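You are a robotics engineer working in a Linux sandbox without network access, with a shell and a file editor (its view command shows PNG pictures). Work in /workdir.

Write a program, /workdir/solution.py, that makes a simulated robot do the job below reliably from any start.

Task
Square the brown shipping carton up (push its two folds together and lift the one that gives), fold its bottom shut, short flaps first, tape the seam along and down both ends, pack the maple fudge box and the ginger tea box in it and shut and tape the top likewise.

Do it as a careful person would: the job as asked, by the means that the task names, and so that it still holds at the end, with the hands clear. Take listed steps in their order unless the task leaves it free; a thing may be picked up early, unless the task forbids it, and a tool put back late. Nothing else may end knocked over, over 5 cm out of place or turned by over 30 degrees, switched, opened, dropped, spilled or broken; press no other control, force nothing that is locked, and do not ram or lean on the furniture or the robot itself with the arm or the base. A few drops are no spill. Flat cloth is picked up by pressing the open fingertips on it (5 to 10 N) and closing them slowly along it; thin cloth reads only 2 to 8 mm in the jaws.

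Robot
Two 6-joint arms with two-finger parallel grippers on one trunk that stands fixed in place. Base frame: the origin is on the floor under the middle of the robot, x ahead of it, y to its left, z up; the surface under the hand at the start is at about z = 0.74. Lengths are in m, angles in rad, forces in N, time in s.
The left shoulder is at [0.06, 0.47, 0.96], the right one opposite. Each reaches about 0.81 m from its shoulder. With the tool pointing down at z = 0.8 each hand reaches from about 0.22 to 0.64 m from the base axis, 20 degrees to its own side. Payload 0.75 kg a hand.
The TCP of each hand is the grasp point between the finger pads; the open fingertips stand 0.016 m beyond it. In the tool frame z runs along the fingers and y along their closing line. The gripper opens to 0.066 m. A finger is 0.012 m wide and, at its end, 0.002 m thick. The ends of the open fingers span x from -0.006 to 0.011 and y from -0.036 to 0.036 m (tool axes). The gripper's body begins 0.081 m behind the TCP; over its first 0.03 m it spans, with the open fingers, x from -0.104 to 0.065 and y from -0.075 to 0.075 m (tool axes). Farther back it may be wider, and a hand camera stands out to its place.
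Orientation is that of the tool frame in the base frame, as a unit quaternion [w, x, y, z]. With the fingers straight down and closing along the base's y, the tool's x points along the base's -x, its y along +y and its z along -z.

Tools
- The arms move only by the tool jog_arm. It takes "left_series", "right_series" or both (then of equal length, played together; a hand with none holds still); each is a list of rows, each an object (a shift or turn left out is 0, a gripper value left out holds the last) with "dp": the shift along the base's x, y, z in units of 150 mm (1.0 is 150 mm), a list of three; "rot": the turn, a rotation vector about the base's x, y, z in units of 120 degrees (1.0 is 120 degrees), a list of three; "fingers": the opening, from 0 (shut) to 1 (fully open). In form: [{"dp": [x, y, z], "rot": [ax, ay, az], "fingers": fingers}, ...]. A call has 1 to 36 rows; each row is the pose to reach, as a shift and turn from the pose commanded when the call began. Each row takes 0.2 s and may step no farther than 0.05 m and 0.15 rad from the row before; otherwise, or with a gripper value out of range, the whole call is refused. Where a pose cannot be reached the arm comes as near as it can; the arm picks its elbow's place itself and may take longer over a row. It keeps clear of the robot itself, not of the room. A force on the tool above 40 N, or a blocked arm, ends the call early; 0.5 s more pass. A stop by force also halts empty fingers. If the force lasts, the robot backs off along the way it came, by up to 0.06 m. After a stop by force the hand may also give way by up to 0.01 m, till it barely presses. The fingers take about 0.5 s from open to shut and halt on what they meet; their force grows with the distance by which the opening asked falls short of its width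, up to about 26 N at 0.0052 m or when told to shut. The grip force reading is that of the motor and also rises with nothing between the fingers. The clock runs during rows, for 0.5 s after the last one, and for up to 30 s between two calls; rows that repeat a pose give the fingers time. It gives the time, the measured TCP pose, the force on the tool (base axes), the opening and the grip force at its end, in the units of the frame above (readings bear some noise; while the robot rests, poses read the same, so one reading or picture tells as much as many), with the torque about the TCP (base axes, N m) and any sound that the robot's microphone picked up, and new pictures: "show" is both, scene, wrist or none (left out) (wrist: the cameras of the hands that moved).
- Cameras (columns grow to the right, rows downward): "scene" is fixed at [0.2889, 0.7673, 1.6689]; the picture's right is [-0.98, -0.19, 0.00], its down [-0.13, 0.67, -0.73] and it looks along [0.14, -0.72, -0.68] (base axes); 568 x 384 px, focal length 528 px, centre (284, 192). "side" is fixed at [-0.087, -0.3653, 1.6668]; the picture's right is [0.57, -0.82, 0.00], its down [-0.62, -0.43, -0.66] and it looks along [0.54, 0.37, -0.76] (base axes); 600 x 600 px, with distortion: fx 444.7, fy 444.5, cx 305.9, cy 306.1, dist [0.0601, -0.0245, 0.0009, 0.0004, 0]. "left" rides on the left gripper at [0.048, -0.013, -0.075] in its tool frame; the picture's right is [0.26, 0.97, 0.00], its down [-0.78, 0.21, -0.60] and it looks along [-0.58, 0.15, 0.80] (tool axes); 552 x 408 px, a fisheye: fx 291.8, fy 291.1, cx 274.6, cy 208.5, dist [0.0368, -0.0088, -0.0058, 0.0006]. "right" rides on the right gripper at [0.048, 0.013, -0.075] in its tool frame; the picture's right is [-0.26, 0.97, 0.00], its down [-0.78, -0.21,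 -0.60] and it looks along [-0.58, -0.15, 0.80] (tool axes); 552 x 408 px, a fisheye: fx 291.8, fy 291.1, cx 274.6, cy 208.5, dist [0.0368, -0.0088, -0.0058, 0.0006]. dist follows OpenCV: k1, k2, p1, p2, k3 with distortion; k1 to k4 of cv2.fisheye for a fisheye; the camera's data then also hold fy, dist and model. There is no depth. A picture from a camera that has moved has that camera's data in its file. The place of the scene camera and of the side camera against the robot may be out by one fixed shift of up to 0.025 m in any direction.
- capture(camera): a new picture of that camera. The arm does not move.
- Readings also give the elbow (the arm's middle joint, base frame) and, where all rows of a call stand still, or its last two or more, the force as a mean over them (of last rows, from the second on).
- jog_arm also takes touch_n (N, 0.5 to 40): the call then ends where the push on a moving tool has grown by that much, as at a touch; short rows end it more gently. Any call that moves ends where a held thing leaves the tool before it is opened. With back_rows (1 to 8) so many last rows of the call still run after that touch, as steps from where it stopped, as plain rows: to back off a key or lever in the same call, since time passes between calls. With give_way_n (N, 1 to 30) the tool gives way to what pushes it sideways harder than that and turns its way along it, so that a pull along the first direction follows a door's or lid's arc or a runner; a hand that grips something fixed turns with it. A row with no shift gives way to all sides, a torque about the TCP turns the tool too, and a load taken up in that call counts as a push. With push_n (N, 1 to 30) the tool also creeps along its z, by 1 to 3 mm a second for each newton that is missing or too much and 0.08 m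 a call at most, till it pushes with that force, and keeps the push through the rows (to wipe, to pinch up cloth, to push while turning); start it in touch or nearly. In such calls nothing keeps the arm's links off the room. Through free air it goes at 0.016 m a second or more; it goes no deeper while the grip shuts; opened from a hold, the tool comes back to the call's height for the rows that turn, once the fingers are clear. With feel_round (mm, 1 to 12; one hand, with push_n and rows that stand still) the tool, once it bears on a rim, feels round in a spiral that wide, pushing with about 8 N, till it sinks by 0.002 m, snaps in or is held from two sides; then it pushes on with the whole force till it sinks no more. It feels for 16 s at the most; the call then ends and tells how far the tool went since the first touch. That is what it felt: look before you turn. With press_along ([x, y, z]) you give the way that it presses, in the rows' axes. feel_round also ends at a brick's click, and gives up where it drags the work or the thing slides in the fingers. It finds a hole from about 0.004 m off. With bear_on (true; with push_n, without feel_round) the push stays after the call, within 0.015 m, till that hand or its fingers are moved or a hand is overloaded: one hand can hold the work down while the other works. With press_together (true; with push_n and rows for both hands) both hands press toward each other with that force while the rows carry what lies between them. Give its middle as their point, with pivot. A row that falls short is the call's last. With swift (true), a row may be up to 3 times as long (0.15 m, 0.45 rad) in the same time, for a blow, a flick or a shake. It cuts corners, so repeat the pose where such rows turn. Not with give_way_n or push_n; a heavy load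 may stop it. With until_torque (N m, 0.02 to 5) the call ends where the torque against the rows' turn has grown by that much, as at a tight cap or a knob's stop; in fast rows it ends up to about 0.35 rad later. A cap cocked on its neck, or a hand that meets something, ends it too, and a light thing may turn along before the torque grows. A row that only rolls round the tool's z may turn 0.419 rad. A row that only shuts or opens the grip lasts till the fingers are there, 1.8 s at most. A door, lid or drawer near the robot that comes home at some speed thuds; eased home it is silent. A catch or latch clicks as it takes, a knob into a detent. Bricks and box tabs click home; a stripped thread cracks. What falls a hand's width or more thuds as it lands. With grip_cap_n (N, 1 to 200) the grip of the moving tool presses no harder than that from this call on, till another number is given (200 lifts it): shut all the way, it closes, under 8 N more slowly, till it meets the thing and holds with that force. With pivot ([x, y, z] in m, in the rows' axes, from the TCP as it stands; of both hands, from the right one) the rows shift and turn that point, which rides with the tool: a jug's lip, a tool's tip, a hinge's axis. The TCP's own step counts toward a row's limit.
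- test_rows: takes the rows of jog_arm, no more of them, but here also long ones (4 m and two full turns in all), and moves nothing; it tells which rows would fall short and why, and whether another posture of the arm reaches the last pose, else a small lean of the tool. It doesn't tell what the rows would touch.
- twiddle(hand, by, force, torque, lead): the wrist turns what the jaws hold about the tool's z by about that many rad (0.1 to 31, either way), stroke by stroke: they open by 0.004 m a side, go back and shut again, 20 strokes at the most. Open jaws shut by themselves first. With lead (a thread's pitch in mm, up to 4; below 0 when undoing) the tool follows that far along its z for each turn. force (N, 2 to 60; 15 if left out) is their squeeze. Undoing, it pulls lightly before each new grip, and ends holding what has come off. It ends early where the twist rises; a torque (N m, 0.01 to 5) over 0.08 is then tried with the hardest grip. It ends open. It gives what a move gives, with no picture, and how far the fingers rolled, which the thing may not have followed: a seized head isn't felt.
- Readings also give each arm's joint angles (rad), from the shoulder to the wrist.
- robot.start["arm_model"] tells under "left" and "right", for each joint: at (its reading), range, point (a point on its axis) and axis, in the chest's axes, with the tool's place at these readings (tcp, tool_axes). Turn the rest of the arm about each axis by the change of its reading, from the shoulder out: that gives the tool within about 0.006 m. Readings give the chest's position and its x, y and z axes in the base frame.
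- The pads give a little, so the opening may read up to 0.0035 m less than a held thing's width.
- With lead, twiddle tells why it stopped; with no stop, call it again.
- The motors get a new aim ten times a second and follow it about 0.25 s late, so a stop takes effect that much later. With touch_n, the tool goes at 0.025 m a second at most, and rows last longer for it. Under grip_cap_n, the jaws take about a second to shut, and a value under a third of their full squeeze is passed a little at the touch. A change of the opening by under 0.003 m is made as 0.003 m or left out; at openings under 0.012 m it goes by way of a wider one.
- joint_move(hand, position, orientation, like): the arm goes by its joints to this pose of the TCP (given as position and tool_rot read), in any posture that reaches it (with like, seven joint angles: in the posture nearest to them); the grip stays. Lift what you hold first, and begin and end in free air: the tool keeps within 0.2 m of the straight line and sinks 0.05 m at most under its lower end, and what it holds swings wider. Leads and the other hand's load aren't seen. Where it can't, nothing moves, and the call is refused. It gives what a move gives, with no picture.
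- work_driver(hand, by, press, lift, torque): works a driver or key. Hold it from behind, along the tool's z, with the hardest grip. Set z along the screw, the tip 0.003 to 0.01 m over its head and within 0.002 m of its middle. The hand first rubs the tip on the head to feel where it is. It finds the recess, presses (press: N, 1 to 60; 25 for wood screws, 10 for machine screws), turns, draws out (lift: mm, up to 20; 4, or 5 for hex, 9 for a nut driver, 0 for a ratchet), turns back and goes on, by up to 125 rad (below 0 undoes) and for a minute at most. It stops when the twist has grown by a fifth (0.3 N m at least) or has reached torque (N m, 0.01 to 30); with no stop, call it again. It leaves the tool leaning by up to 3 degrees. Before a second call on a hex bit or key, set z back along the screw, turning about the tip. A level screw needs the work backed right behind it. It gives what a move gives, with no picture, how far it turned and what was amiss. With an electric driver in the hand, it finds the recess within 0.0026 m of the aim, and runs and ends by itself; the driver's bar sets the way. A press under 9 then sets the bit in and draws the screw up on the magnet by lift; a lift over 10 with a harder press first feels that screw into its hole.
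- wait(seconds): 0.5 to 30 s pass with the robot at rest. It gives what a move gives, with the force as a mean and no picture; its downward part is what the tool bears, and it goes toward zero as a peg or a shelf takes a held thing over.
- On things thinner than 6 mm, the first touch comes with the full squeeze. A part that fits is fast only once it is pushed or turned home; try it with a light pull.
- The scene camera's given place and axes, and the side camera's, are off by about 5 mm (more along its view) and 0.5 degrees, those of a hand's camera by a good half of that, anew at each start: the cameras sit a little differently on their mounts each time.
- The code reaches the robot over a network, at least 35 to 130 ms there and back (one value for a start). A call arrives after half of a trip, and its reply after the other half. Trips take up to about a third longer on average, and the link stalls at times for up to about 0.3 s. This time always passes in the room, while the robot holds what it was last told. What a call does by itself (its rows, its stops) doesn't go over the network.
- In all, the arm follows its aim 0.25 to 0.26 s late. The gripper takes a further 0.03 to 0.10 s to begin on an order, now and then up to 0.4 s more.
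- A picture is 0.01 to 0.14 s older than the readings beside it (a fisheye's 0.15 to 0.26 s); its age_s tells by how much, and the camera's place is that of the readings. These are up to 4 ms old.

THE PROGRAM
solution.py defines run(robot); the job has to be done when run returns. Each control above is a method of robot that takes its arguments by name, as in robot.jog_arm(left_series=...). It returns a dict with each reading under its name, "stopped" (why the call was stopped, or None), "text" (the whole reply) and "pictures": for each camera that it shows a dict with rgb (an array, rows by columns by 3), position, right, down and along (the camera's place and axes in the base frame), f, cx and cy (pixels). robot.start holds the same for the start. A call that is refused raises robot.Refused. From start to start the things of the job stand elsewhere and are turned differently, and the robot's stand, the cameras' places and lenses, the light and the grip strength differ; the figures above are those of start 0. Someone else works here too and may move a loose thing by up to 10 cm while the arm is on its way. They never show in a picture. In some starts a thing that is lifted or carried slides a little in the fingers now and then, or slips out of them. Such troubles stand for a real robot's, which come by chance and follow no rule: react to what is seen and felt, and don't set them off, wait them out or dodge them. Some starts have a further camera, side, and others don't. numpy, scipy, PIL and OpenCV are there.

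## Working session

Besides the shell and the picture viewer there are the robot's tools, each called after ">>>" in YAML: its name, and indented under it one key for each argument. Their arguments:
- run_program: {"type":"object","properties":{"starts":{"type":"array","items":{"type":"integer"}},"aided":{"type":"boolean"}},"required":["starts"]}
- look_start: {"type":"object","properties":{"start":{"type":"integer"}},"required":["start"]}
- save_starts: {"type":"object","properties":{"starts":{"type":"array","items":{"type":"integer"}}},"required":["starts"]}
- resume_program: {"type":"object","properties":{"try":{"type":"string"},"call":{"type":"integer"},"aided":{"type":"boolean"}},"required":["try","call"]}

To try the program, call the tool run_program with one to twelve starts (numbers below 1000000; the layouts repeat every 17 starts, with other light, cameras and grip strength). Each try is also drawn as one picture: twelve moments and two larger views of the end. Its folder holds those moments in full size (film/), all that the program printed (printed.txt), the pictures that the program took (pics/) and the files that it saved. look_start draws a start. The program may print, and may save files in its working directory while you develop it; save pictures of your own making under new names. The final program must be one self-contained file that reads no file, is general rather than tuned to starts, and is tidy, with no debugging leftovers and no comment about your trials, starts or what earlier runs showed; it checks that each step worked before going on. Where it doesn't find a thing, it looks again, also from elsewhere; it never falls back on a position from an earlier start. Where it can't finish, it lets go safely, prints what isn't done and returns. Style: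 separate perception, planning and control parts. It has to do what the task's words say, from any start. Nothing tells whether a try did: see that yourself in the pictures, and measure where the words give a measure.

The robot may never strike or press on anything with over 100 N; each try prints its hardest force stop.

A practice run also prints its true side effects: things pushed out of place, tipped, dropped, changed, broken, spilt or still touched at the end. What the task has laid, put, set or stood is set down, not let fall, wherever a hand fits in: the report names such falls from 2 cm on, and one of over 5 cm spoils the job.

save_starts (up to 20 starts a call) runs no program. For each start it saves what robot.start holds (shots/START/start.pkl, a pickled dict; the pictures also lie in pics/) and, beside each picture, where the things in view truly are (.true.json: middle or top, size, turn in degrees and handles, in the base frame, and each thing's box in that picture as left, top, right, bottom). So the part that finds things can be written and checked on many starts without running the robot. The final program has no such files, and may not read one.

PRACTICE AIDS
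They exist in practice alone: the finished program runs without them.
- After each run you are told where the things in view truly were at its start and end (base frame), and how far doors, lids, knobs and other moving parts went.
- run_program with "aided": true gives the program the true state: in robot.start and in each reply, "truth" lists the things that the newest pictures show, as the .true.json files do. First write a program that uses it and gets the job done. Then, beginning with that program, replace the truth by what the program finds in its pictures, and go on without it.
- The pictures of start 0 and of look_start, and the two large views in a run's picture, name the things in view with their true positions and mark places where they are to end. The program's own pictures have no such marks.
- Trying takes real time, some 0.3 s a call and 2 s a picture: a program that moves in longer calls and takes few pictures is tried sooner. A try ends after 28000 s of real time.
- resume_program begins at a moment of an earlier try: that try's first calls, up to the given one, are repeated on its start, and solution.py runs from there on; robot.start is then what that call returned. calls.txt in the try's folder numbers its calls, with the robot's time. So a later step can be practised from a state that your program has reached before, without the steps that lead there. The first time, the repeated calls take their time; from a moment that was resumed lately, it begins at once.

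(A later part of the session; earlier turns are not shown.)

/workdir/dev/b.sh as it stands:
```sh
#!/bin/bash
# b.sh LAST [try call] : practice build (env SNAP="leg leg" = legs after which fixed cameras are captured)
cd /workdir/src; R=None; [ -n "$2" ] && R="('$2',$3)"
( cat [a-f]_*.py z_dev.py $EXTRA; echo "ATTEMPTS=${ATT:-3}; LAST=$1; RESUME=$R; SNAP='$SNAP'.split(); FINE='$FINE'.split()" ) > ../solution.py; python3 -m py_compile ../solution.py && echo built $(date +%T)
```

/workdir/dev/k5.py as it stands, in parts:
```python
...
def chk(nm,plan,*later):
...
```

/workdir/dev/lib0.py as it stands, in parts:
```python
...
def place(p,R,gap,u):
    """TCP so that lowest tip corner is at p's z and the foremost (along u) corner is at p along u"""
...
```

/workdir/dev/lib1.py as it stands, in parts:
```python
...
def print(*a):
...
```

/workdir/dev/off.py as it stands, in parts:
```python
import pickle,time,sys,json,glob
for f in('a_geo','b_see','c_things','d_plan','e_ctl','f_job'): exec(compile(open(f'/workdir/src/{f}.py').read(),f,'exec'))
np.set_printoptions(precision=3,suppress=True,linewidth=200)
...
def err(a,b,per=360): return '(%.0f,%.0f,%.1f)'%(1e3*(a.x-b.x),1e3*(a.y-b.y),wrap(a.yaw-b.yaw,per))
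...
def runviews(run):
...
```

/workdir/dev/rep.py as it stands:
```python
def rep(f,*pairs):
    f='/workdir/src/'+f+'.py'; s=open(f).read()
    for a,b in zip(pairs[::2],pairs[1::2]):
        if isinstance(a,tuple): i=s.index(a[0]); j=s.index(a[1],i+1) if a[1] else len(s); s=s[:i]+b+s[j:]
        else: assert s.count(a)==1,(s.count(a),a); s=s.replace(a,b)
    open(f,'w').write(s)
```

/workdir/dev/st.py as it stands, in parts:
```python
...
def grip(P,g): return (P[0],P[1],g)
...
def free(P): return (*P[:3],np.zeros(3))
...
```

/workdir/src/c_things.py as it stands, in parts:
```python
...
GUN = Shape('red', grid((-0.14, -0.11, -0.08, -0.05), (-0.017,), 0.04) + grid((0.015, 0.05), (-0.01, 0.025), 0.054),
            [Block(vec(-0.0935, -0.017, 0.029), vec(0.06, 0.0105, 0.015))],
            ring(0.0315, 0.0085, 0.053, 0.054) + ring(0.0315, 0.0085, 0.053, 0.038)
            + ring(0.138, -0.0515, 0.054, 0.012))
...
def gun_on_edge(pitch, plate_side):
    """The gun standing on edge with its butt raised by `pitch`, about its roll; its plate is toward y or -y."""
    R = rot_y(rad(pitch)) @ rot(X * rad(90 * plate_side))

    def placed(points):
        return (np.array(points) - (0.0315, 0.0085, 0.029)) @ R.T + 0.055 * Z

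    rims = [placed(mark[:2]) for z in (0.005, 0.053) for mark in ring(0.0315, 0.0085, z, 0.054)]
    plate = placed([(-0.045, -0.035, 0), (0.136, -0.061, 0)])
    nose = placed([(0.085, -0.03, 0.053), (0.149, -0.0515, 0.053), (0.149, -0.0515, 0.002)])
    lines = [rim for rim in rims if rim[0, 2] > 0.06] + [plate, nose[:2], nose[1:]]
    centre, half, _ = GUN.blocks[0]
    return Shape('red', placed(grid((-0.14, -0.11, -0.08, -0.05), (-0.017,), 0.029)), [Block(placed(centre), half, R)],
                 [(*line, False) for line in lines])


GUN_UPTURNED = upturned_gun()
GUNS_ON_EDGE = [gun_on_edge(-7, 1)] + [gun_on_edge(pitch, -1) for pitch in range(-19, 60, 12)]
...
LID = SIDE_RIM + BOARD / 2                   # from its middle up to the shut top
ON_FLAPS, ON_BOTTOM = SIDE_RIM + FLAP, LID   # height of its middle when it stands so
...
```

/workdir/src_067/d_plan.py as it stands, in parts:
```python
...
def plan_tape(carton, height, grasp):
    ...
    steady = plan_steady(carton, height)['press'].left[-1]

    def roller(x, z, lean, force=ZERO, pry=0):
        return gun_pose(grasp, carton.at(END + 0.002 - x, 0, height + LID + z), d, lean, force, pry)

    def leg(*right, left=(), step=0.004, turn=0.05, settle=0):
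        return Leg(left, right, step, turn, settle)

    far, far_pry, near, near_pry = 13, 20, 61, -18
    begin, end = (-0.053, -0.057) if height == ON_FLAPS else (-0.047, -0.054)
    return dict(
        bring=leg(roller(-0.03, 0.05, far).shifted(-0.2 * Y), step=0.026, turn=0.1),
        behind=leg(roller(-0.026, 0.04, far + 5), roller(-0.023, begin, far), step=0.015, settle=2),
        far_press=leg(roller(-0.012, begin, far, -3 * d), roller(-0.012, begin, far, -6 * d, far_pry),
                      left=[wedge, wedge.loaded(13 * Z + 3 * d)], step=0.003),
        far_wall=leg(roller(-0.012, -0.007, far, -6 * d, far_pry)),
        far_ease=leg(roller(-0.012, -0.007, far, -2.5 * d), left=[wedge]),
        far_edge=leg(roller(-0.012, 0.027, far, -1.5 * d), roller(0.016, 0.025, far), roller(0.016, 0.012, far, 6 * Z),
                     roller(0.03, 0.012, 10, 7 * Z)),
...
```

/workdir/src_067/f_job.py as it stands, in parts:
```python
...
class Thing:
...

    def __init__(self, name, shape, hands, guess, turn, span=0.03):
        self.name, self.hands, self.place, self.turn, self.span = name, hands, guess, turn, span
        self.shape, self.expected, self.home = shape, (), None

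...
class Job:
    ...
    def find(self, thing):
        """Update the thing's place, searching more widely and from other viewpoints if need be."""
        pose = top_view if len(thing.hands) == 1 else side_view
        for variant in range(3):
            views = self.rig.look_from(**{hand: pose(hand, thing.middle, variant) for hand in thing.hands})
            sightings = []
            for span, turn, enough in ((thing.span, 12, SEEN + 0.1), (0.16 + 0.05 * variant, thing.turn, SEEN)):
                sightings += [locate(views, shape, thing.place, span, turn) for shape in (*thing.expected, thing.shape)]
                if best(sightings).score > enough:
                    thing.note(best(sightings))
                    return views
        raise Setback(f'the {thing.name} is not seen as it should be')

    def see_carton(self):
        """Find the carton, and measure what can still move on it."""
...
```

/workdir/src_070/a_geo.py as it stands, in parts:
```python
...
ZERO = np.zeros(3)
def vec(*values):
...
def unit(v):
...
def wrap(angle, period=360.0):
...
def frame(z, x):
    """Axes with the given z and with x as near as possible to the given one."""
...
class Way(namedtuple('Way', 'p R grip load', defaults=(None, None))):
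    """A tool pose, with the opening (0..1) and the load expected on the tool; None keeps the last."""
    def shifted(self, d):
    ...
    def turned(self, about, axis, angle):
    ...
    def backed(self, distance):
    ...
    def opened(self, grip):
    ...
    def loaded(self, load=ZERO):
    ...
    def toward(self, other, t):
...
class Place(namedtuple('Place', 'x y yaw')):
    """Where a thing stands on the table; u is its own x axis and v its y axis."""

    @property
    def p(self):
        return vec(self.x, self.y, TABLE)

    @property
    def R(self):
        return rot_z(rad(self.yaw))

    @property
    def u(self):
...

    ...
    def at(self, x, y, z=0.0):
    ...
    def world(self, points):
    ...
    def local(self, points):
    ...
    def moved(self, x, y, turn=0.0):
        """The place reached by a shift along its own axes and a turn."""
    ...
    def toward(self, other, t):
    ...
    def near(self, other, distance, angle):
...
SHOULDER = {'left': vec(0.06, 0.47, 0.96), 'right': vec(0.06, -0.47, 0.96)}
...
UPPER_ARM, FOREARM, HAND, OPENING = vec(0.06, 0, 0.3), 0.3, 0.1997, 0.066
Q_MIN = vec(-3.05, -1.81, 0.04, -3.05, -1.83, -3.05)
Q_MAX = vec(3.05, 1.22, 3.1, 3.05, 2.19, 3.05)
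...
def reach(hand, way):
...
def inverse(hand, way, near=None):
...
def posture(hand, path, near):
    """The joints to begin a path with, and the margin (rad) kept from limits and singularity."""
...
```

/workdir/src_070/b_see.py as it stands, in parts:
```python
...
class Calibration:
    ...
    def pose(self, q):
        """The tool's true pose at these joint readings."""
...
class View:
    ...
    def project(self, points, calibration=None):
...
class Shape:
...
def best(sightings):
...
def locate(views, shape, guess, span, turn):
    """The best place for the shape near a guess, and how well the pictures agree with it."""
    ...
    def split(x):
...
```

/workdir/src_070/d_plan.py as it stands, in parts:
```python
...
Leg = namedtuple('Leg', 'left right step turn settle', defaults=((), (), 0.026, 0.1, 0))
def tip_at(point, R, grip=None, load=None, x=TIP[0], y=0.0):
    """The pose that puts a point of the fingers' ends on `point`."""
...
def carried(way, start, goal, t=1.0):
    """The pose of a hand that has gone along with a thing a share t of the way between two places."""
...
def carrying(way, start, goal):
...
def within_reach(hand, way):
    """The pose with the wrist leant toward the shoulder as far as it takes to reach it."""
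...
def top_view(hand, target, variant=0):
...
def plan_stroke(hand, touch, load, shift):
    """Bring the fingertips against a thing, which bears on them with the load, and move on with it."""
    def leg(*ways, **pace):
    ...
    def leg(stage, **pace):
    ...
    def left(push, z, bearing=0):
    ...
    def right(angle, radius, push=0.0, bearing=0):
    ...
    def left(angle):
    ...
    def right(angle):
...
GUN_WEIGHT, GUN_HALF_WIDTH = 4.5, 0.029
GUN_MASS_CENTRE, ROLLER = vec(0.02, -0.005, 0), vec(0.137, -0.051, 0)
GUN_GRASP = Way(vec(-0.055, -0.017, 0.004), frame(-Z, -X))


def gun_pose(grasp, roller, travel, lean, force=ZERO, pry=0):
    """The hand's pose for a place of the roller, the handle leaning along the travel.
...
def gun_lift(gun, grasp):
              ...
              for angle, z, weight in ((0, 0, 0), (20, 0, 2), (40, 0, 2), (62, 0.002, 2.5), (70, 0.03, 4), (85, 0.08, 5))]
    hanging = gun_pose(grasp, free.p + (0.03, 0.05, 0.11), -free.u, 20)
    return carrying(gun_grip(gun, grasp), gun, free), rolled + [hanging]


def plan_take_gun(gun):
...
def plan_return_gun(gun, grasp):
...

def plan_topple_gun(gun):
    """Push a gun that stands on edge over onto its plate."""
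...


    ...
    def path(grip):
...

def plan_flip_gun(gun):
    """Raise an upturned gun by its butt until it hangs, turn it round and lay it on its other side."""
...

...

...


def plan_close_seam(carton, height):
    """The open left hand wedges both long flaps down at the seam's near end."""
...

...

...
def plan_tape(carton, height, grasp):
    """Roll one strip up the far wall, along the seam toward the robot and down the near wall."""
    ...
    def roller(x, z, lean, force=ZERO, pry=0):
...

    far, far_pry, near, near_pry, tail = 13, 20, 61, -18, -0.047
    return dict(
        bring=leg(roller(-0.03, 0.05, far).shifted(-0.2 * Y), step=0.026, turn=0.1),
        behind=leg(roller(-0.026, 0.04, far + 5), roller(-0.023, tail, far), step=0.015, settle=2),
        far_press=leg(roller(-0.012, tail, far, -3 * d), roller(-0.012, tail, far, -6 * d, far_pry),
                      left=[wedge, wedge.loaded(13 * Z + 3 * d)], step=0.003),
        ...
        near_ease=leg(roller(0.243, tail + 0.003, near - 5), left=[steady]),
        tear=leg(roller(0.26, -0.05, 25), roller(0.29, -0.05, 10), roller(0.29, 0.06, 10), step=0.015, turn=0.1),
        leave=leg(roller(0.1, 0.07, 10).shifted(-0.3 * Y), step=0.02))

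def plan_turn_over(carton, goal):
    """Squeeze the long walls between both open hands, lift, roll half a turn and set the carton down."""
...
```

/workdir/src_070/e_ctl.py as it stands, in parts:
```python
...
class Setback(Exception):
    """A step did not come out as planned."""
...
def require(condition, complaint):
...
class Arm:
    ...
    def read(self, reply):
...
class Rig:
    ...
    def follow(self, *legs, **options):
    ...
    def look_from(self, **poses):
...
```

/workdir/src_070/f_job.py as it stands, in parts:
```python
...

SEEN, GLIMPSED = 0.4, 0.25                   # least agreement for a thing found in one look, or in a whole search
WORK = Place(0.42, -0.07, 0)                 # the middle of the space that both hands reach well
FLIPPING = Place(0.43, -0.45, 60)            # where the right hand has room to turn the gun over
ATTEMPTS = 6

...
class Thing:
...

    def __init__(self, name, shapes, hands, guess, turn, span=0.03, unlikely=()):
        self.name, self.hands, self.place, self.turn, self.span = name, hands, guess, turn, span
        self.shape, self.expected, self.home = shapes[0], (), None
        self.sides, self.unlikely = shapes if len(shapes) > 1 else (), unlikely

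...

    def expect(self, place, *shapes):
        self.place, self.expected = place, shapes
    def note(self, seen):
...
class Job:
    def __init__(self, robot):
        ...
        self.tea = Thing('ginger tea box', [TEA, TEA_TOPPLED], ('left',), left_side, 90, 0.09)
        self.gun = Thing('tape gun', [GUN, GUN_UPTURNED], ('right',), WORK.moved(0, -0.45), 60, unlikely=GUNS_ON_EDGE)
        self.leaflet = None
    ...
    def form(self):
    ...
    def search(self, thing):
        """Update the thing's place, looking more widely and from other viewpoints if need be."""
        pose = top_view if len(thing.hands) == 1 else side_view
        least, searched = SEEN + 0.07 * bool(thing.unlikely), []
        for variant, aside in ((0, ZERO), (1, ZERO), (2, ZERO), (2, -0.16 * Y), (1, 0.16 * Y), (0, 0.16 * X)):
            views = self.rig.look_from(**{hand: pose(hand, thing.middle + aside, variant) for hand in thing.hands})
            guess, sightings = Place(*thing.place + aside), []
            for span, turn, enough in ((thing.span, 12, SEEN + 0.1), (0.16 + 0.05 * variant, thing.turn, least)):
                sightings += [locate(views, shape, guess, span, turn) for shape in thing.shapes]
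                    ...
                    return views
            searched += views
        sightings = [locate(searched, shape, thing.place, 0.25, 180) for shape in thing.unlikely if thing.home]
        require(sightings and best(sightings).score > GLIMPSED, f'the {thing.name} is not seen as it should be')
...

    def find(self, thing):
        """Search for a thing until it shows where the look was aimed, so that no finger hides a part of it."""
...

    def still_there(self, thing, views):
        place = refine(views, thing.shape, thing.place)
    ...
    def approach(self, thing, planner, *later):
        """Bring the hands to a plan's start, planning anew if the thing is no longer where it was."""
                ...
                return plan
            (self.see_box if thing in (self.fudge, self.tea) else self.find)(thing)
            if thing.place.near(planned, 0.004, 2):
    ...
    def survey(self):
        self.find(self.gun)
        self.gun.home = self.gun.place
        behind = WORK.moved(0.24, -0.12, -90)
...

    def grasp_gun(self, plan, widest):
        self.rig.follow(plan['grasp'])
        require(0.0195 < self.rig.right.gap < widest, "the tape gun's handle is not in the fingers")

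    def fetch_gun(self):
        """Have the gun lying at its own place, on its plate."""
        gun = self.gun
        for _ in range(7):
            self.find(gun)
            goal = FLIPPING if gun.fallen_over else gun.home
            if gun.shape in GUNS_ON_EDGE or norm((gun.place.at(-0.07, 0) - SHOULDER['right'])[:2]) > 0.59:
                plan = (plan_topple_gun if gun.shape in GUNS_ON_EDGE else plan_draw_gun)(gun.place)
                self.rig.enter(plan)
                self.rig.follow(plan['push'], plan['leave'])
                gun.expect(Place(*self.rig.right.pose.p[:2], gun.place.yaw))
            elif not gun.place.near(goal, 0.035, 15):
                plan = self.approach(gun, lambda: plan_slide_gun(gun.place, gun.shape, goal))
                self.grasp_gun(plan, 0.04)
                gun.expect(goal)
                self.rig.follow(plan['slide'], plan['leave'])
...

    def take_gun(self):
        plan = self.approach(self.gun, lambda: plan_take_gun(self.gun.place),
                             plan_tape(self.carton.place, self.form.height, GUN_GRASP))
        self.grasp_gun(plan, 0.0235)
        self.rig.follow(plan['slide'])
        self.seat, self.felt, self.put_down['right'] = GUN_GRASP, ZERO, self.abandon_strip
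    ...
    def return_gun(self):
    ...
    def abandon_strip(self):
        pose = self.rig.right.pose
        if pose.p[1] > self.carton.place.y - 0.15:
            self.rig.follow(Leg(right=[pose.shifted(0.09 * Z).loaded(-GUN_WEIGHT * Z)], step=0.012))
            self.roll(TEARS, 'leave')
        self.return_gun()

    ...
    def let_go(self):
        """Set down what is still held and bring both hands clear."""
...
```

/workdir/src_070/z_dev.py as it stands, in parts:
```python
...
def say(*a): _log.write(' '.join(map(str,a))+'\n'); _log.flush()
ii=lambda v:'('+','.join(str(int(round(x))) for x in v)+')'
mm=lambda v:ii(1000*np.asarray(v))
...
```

```bash
cd /workdir/dev; cat > ed.py <<'EOF'
from rep import rep
rep('c_things',
"""    nose = placed([(0.085, -0.03, 0.053), (0.149, -0.0515, 0.053), (0.149, -0.0515, 0.002)])
    lines = [rim for rim in rims if rim[0, 2] > 0.06] + [plate, nose[:2], nose[1:]]
""",
"""    roller = placed([(0.138, -0.0515, 0.004), (0.138, -0.0515, 0.054)])
    lines = [rim for rim in rims if rim[0, 2] > 0.06] + [plate, roller + 0.012 * X, roller - 0.012 * X]
""")
rep('d_plan',
"""    hanging = gun_pose(grasp, free.p + (0.03, 0.05, 0.11), -free.u, 20)
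""","""    hanging = gun_pose(grasp, free.at(0.11, 0, CARRIED), -free.u, 45)
""",
"""GUN_GRASP = Way(vec(-0.055, -0.017, 0.004), frame(-Z, -X))
""","""GUN_GRASP = Way(vec(-0.055, -0.017, 0.004), frame(-Z, -X))
CARRIED = 0.06                               # the roller's height over the table on the way to and from the carton
FLIPPING, TOPPLING = Place(0.45, -0.45, 60), Place(0.5, -0.45, 0)   # where there is room to turn the gun over
""",
("def plan_topple_gun(gun):","def plan_flip_gun(gun):"),
'''def handle_grips(gun, shape):
    """The two ways to take the handle from above, however the gun lies or stands."""
    centre, _, R = shape.blocks[0]
    return [Way(gun.world(centre + 0.02 * R[:, 0]) + 0.004 * Z, frame(-Z, along), 0, ZERO) for along in (gun.u, -gun.u)]


def plan_by_handle(gun, shape, path):
    """Take the handle in the way that suits the wrist on `path(grip)`, follow that and let go."""
    paths = [[within_reach('right', way) for way in path(grip)] for grip in handle_grips(gun, shape)]
    ways = max(paths, key=lambda ways: posture('right', ways, 0)[1])
    return dict(hover=Leg(right=[ways[0].opened(1).backed(0.06)], settle=2),
                grasp=Leg(right=[ways[0].opened(1)] + ways[:1] * 5, step=0.012),
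                move=Leg(right=ways, step=0.012),
                leave=Leg(right=[ways[-1].opened(0.8).backed(z) for z in (0, 0, 0, 0, 0.1)], step=0.015))


def plan_slide_gun(gun, shape, goal):
    """Slide a gun out from the carton's side and on to the goal, and turn it there as far as the wrist goes."""
    there = goal._replace(yaw=gun.yaw)
    route = gun, gun._replace(y=goal.y), there, there.moved(0, 0, np.clip(wrap(goal.yaw - gun.yaw), -125, 125))
    return plan_by_handle(gun, shape, lambda grip: [way for start, end in zip(route, route[1:])
                                                    for way in carrying(carried(grip, gun, start), start, end)])


def plan_topple_gun(gun, shape):
    """Tip a gun that stands on edge over onto its plate."""
    plate = gun.R @ -shape.blocks[0].R[:, 2]
    pivot, axis = gun.p + 0.024 * plate, np.cross(Z, plate)
    return plan_by_handle(gun, shape, lambda grip: [grip.turned(pivot, axis, angle) for angle in range(0, 56, 11)])


def plan_draw_gun(gun, shape):
    """Press on the roll of a gun that is too far off to be grasped, and draw it nearer."""
    top = gun.at(0, 0, 0.109) if shape in GUNS_ON_EDGE else gun.at(0.03, 0, 0.053)
    out = unit((top - SHOULDER['right']) * (1, 1, 0))
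    R = within_reach('right', tip_at(top + 0.02 * out, frame(-Z, out))).R
    return plan_stroke('right', tip_at(top, R, 0.4, ZERO), 8 * Z, -0.15 * out)


''',
"""def plan_close_seam(carton, height):""",
'''def plan_fetch_gun(gun, shape, home):
    """The next thing to do for a gun that is astray."""
    goal = {GUN: home, GUN_UPTURNED: FLIPPING}.get(shape, TOPPLING)
    if reach('right', handle_grips(gun, shape)[0]) > 0.62:
        return plan_draw_gun(gun, shape)
    if shape is GUN or not gun.near(goal, 0.035, 20):
        return plan_slide_gun(gun, shape, goal)
    return plan_flip_gun(gun) if shape is GUN_UPTURNED else plan_topple_gun(gun, shape)


def plan_close_seam(carton, height):''',
"""    far, far_pry, near, near_pry, tail = 13, 20, 61, -18, -0.047
""","""    far, far_pry, near, near_pry = 13, 20, 61, -18
    tail, low, aside = -0.047, CARRIED - height - LID, -0.14 * carton.v
""",
("        bring=leg(roller(-0.03, 0.05, far)","        far_press="),
"""        bring=leg(roller(-0.005, low, 35).shifted(1.2 * aside), roller(-0.03, tail, far).shifted(aside),
                  step=0.026, turn=0.1),
        behind=leg(roller(-0.032, tail, far).shifted(aside / 2), roller(-0.023, tail, far), step=0.015, settle=2),
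""",
("        tear=leg(","def plan_turn_over"),
'''        tear=leg(roller(0.26, -0.05, 25), roller(0.29, -0.05, 10), step=0.015, turn=0.1),
        leave=leg(roller(0.26, -0.04, 10).shifted(0.85 * aside), roller(0.1, low, 15).shifted(1.4 * aside), step=0.02))


def plan_abandon_strip(pose, carton, height, grasp):
    """The leg that takes the gun off the carton from any pose along the strip."""
    clear = gun_pose(grasp, carton.at(0, -0.2, height + LID + 0.04), -carton.u, 10)
    return Leg(right=[pose.shifted(0.09 * Z).loaded(-GUN_WEIGHT * Z), clear], step=0.015)


''')
rep('f_job',
("SEEN, GLIMPSED =","WORK ="),"SEEN = 0.4                                   # least agreement of a picture with a thing found in it\n",
("FLIPPING = ","ATTEMPTS"),"",
"span=0.03, unlikely=()):","span=0.03):",
"self.sides, self.unlikely = shapes if len(shapes) > 1 else (), unlikely","self.sides = shapes if len(shapes) > 1 else ()",
"""    def expect(self, place, *shapes):""","""    @property
    def astray(self):
        return not self.home or self.fallen_over or not self.place.near(self.home, 0.035, 15)

    def expect(self, place, *shapes):""",
"[GUN, GUN_UPTURNED], ('right',), WORK.moved(0, -0.45), 60, unlikely=GUNS_ON_EDGE)","[GUN, GUN_UPTURNED, *GUNS_ON_EDGE], ('right',), WORK.moved(0, -0.45), 180)",
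"""        least, searched = SEEN + 0.07 * bool(thing.unlikely), []
""","",
"thing.turn, least)):","thing.turn, SEEN)):",
("            searched += views\n","    def find(self"),
"""        raise Setback(f'the {thing.name} is not seen as it should be')

""",
"""    def still_there(self""",'''    def see_gun(self, gun):
        """Find the gun; once it is astray, it takes several viewpoints to tell which side is up."""
        self.search(gun)
        if gun.astray:
            views = [self.rig.look_from(right=top_view('right', gun.middle, variant))[0] for variant in (1, 2, 0)]
            seen = best(locate(views, shape, gun.place, 0.1, 180) for shape in gun.sides)
            gun.note(seen)
            require(seen.score > 0.8 * SEEN, 'the pictures of the tape gun do not agree')

    def still_there(self''',
"(self.see_box if thing in (self.fudge, self.tea) else self.find)(thing)",
"{self.gun: self.see_gun, self.fudge: self.see_box, self.tea: self.see_box}.get(thing, self.find)(thing)",
"""        self.find(self.gun)
        self.gun.home""","""        self.see_gun(self.gun)
        self.gun.home""",
("    def grasp_gun(self","    def take_gun"),
'''    def fetch_gun(self):
        """Have the gun lying at its own place, on its plate."""
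        rig, gun = self.rig, self.gun
        for _ in range(7):
            self.see_gun(gun)
            if not gun.astray:
                return
            plan = self.approach(gun, lambda: plan_fetch_gun(gun.place, gun.shape, gun.home))
            for name in list(plan)[1:]:
                gun.expect(Place(*rig.right.pose.p[:2], gun.place.yaw))
                rig.follow(plan[name])
                require(name != 'grasp' or 0.0195 < rig.right.gap < 0.045, "the tape gun's handle is not in the fingers")
        raise Setback('the tape gun does not come back to its place')

''',
"""        self.grasp_gun(plan, 0.0235)
""","""        self.rig.follow(plan['grasp'])
        require(0.0195 < self.rig.right.gap < 0.0235, "the tape gun's handle is not square in the fingers")
""",
("        if pose.p[1] > self.carton.place.y - 0.15:","        self.return_gun()"),
"""        if self.carton.place.local(pose.p)[1] > -0.125:
            self.rig.follow(plan_abandon_strip(pose, self.carton.place, self.form.height, self.grasp))
""")
EOF
PYTHONPATH=. python3 ed.py
cat > k7.py <<'EOF'
exec(open('k5.py').read().split("if __name__")[0])
for x in(.40,.435):
    st=Place(x,-.075,-4)
    for H in(ON_FLAPS,ON_BOTTOM):
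        k=f'{x},{H:.2f}'
        for g in(Place(.34,-.45,0),Place(.51,-.55,-24),Place(.51,-.42,4),Place(.48,-.62,10),Place(.33,-.62,10)): chk(f'gun{k}{g[:]}',plan_take_gun(g),plan_tape(st,H,GUN_GRASP),plan_return_gun(g,GUN_GRASP))
g=Place(.45,-.5,0); st=Place(.40,-.075,-4)
for H in(ON_FLAPS,ON_BOTTOM):
    P=[plan_take_gun(g),plan_tape(st,H,GUN_GRASP)]; q=posture('right',[w for p in P for l in p.values() for w in l.right],0)[0]
    for p in P:
        for k,l in p.items():
            for w in l.right:
                q=inverse('right',w,q)
                if k in('hang','bring','behind','near_wall','tear','leave'): print(k,ii(deg(q)),'%.3f'%reach('right',w),mm(w.backed(HAND).p))
for s in GUNS_ON_EDGE[:2]+GUNS_ON_EDGE[-1:]:
    for y in(-20,0,20): chk(f'topple{y}',plan_topple_gun(TOPPLING.moved(0,0,y),s))
for y in(-20,0,20): chk(f'flip{y}',plan_flip_gun(FLIPPING.moved(0,0,y)))
for g in(Place(.677,-.337,103),Place(.55,-.3,-170),Place(.4,-.7,-90),Place(.3,-.4,60),Place(.72,-.3,0),Place(.66,-.1,0),Place(.7,-.3,180)):
    for s in(GUN,GUN_UPTURNED,GUNS_ON_EDGE[1]):
        p=plan_fetch_gun(g,s,Place(.45,-.5,0)); chk(f'fetch{g[:]}{list(p)[1]}',p)
print(deg(Q_MIN),deg(Q_MAX))
EOF
python3 k7.py; grep -h white ../runs/06[79]_*/log.txt | cut -c1-110
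```

```text
gun0.4,0.13(0.34, -0.45, 0) r (1,-25,120,0,85,1) m 0.09 0.09 r 0.511
gun0.4,0.13(0.51, -0.55, -24) r (-11,8,86,0,86,13) m 0.09 0.09 r 0.511
gun0.4,0.13(0.51, -0.42, 4) r (4,7,86,0,86,0) m 0.09 0.09 r 0.511
gun0.4,0.13(0.48, -0.62, 10) r (-26,10,83,0,87,-36) m 0.09 0.09 r 0.511
gun0.4,0.13(0.33, -0.62, 10) r (-39,-14,111,0,83,-49) m 0.09 0.09 r 0.511
gun0.4,0.05(0.34, -0.45, 0) r (1,-25,120,0,85,1) m 0.06 0.06 r 0.490
gun0.4,0.05(0.51, -0.55, -24) r (-11,8,86,0,86,13) m 0.06 0.06 r 0.490
gun0.4,0.05(0.51, -0.42, 4) r (4,7,86,0,86,0) m 0.06 0.06 r 0.490
gun0.4,0.05(0.48, -0.62, 10) r (-26,10,83,0,87,-36) m 0.06 0.06 r 0.490
gun0.4,0.05(0.33, -0.62, 10) r (-39,-14,111,0,83,-49) m 0.06 0.06 r 0.490
hang (-32,36,97,69,110,-2) 0.444 (438,-703,960)
bring (4,22,120,96,85,2) 0.352 (411,-448,977)
bring (5,26,91,94,82,49) 0.464 (510,-427,1066)
behind (14,29,86,98,74,51) 0.482 (517,-358,1066)
behind (22,32,80,101,66,52) 0.499 (512,-287,1066)
near_wall (77,2,149,170,62,-74) 0.219 (109,-259,994)
tear (58,-6,140,142,51,1) 0.262 (190,-265,1057)
tear (54,-6,138,137,51,21) 0.274 (210,-266,1063)
leave (26,-19,148,110,67,37) 0.222 (232,-387,1073)
leave (-1,14,130,93,88,21) 0.311 (369,-474,994)
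hang (-32,36,97,69,110,-2) 0.444 (438,-703,960)
bring (4,22,120,96,85,2) 0.352 (411,-448,977)
bring (5,33,95,96,83,39) 0.453 (510,-427,992)
behind (14,36,89,101,76,40) 0.471 (517,-358,992)
behind (22,39,84,105,68,41) 0.489 (512,-287,992)
near_wall (77,22,149,171,81,-77) 0.220 (109,-259,920)
tear (58,8,144,149,66,-11) 0.244 (190,-265,983)
tear (54,8,142,144,65,7) 0.255 (210,-266,989)
leave (26,-3,154,117,76,15) 0.195 (232,-387,999)
leave (-1,14,130,93,88,21) 0.311 (369,-474,994)
topple-20 r (9,-2,98,0,84,-151) m 0.29 -0.25 r 0.538
topple0 r (3,-4,100,0,84,3) m 0.48 0.05 r 0.448
topple0 r (3,-5,101,0,84,3) m 0.56 0.08 r 0.432
topple20 r (-3,-4,100,0,84,-23) m 0.32 -0.23 r 0.530
topple0 r (3,7,86,0,86,3) m 0.29 -0.08 r 0.543
topple20 r (1,8,86,0,86,161) m -0.13 -0.23 r 0.643
flip-20 r (-47,-27,121,40,85,-91) m 0.17 0.17 r 0.607
fetch(0.677, -0.337, 103)push r (15,33,47,-180,-79,0) m -0.09 -0.09 r 0.577
fetch(0.677, -0.337, 103)push r (15,33,47,-180,-79,0) m -0.09 -0.09 r 0.577
fetch(0.677, -0.337, 103)push r (12,33,47,-180,-76,0) m -0.09 -0.09 r 0.577
fetch(0.55, -0.3, -170)push r (19,33,47,-180,-100,0) m -0.09 -0.09 r 0.577
fetch(0.66, -0.1, 0)push r (30,33,47,0,55,180) m -1.00 -1.00 r 0.578
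fetch(0.66, -0.1, 0)push r (30,33,47,0,55,180) m -1.00 -1.00 r 0.578
fetch(0.7, -0.3, 180)push r (16,33,47,-180,-79,0) m -0.09 -0.09 r 0.577
fetch(0.7, -0.3, 180)push r (16,33,47,-180,-79,0) m -0.09 -0.09 r 0.577
fetch(0.7, -0.3, 180)push r (15,33,47,-180,-67,0) m -0.09 -0.09 r 0.577
[-174.752 -103.705    2.292 -174.752 -104.851 -174.752] [174.752  69.901 177.617 174.752 125.478 174.752]
  see  58 white 0.22 (744,-273) -99.8 s0.48 [('(822,-291)', -100.0)]
  see  58 white 0.22 (736,-311) -100.8 s0.54 [('(820,-314)', -100.0)]
  see  58 white 0.22 (654,-372) -93.1 s0.47 [('(744,-366)', -92.0)]
  see  58 white 0.22 (611,-205) -87.7 s0.50 [('(692,-205)', -88.0)]
  see  58 white 0.22 (736,-124) -80.6 s0.54 []
  see  58 white 0.22 (746,-193) -94.6 s0.52 []
  see  58 white 0.22 (598,-98) -101.0 s0.48 [('(681,-116)', -100.0)]
  see  58 white 0.22 (624,-53) -89.3 s0.46 [('(710,-48)', -88.0)]
  see  59 white 0.22 (692,-278) -92.4 s0.52 [('(774,-287,873)', -92.0, 0)]
  see  65 white 0.22 (731,-110) -90.5 s0.53 []
  see  58 white 0.22 (708,-213) -80.5 s0.49 []
  see  61 white 0.22 (717,-29) -97.8 s0.49 []
  see  58 white 0.22 (565,-264) -90.9 s0.48 [('(660,-250,873)', -90.0, 0)]
  see  58 white 0.22 (687,-253) -90.4 s0.54 []
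  see  58 white 0.22 (738,-258) -82.7 s0.54 []
  see  58 white 0.22 (740,-292) -74.5 s0.58 [('(820,-258,873)', -75.0, 0)]
  see  59 white 0.22 (709,-229) -92.5 s0.53 [('(787,-241,873)', -93.0, 0)]
```

```bash
cd /workdir/dev; cat > ed.py <<'EOF'
from rep import rep
rep('d_plan',
"free.at(0.11, 0, CARRIED)","free.at(0.08, 0, CARRIED)",
("FLIPPING, TOPPLING =","\n\ndef gun_pose"),"",
"""    goal = {GUN: home, GUN_UPTURNED: FLIPPING}.get(shape, TOPPLING)
    if reach('right', handle_grips(gun, shape)[0]) > 0.62:""",
"""    flipping, toppling = Place(0.43, -0.45, 60), Place(np.clip(home.x, 0.42, 0.48), -0.47, -10)
    goal = {GUN: home, GUN_UPTURNED: flipping}.get(shape, toppling)
    if reach('right', handle_grips(gun, shape)[0]) > 0.635:""",
"gun.near(goal, 0.035, 20)","gun.near(goal, 0.035, 15)",
"frame(-Z, out))).R\n    return plan_stroke","frame(-Z, -out))).R\n    return plan_stroke",
"""    return dict(hover=Leg(right=[ways[0].opened(1).backed(0.06)], settle=2),""",
"""    loose, above = ways[-1].opened(0.8), Way(ways[-1].p + 0.16 * Z, frame(-Z, ways[-1].R[:, 0]), 0.8)
    return dict(hover=Leg(right=[ways[0].opened(1).backed(0.06)], settle=2),""",
"""[ways[-1].opened(0.8).backed(z) for z in (0, 0, 0, 0, 0.1)], step=0.015))""","""[loose] * 4 + [loose.backed(0.07), above], step=0.015))""")
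EOF
PYTHONPATH=. python3 ed.py
cat > k7.py <<'EOF'
exec(open('k5.py').read().split("if __name")[0])
for x in(.435,):
    st=Place(x,-.075,-4)
    for H in(ON_FLAPS,ON_BOTTOM):
        k=f'{x},{H:.2f}'
        for g in(Place(.34,-.45,0),Place(.51,-.55,-24),Place(.51,-.42,4),Place(.48,-.62,10),Place(.33,-.62,10),Place(.33,-.42,-25)): chk(f'gun{k}{g[:]}',plan_take_gun(g),plan_tape(st,H,GUN_GRASP),plan_return_gun(g,GUN_GRASP))
for i in (0,1,4,7):
    for y in(-25,-10,5):
        for x in(.42,.5): chk(f'topple{i,x,y}',plan_topple_gun(Place(x,-.47,y),GUNS_ON_EDGE[i]))
for g in(Place(.677,-.337,103),Place(.55,-.3,-170),Place(.4,-.7,-90),Place(.3,-.4,60),Place(.72,-.3,0),Place(.66,-.1,0),Place(.7,-.3,180)):
    for s in(GUN,GUN_UPTURNED,GUNS_ON_EDGE[1]):
        p=plan_fetch_gun(g,s,Place(.45,-.5,0)); chk(f'fetch{g[:]}{list(p)[1]}',p)
EOF
python3 k7.py
cat > g2.py <<'EOF'
exec(open('off.py').read())
ALL=[GUN,GUN_UPTURNED,*GUNS_ON_EDGE]
for run,a,b in(('070_start30',283,330),('068_start1',316,357),('068_start5',362,403),('068_start15',486,527),('068_start11',291,332),('068_start14',308,336),('068_start5',279,307),('068_start7',267,287)):
    V=runviews(run); vs=[]
    for c in V:
        if a<=c<=b:
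            v=V[c]; g=v.T['red tape gun']
            if v.arm.hand=='right': vs.append((norm(v.project(vec(*g['centre']))-(276,190)),c,v))
    vs=sorted(vs,key=lambda x:x[0])[:3]; g=vs[0][2].T['red tape gun']; pl=Place(*g['centre'][:2],g['yaw']); t=time.time()
    S=[locate([v for *_,v in vs],s,pl.moved(.03,.03,70),.1,180) for s in ALL]; s=best(S)
    print(run,[c for _,c,_ in vs],ii([100*x.score for x in S]),err(s.place,pl.moved(.033*(s.shape in GUNS_ON_EDGE),0)),g.get('tilt'),'%.0fs'%(time.time()-t))
EOF
python3 g2.py
```

```text
fetch(0.66, -0.1, 0)push r (30,33,47,0,52,0) m -0.09 -0.09 r 0.577
070_start30 [298, 328, 301] (14,28,46,64,49,42,32,36,34,35) (-4,-3,0.4) 90 19s
068_start1 [345, 319, 325] (25,33,33,42,48,58,44,40,42,33) (-7,-3,1.4) 90 19s
068_start5 [365, 391, 400] (14,25,30,34,37,40,48,56,44,35) (13,7,2.4) 90 20s
068_start15 [501, 527, 495] (16,23,44,57,37,29,21,18,16,14) (-16,-8,0.6) 90 21s
068_start11 [294, 320, 317] (15,30,34,49,35,25,24,27,27,28) (-5,2,1.7) 90 22s
068_start14 [330, 311, 308] (15,39,22,24,19,17,11,12,16,20) (-32,12,4.9) 176 21sTraceback (most recent call last):
  File "/workdir/dev/g2.py", line 10, in <module>
    S=[locate([v for *_,v in vs],s,pl.moved(.03,.03,70),.1,180) for s in ALL]; s=best(S)
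       ~~~~~~^^^^^^^^^^^^^^^^^^^^^^^^^^^^^^^^^^^^^^^^^^^^^^^^^^
  File "b_see", line 283, in locate
  File "b_see", line 270, in fit
  File "b_see", line 218, in refine
  File "b_see", line 153, in match
  File "b_see", line 151, in tone
  File "b_see", line 151, in <genexpr>
  File "b_see", line 25, in sample
ValueError: cannot reshape array of size 0 into shape (0,2)
```

```bash
cd /workdir/dev; cat > ed.py <<'EOF'
from rep import rep
rep('b_see',
"""        tangents = tangents / norm(tangents, axis=1, keepdims=True)
""","""        shown[0] |= not shown.any()
        tangents = tangents / norm(tangents, axis=1, keepdims=True)
""")
EOF
PYTHONPATH=. python3 ed.py
cat > x_gun.py <<'EOF'

# practice only: let the gun fall on purpose to exercise the recoveries
_steps=Job.steps
def drop_steps(self):
    rig=self.rig; rnd=np.random.default_rng(int(abs(rig.left.reading.p[0])*1e6))
    def once(f):
        done=[]
        def g():
            if not done: f(); done.append(1)
        return g
    def gdrop():
        gun=self.gun; tp=plan_tape(self.carton.place,ON_FLAPS,GUN_GRASP); self.fetch_gun()
        lo=plan_tape(self.carton.place,rnd.choice([ON_FLAPS,ON_BOTTOM]),GUN_GRASP)
        plan=self.approach(gun,lambda:plan_take_gun(gun.place),tp); rig.follow(plan['grasp'],plan['slide'],plan['lift'])
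        back=rnd.random()<.3
        path=[rig.right.aim]+list(plan['hang'].right)+(list(lo['leave'].right[::-1]) if back else list(lo['bring'].right)+[lo['behind'].right[0]])
        s=rnd.uniform(.3,len(path)-1.3); i=int(s); a,b,t=path[i],path[i+1],s-i; say('   DROP at %.2f'%s,'back'*back)
        try: rig.follow(Leg(right=path[1:i+1]+[a.toward(b,t)]+[a.toward(b,t+.05*j).opened(.45) for j in range(4)]))
        except Setback as e: say('   drop',str(e)[:60])
        self.put_down['right']=lambda:0; self.let_go()
    o=_steps(self)[:6]
    for i in range(4): o+=[('gdrop',once(gdrop)),('gfix',self.fetch_gun)]
    return o+[('tape',self.tape)]
Job.steps=drop_steps
EOF
ATT=3 EXTRA=../dev/x_gun.py ./b.sh 30
```

```text
built 04:31:17
```

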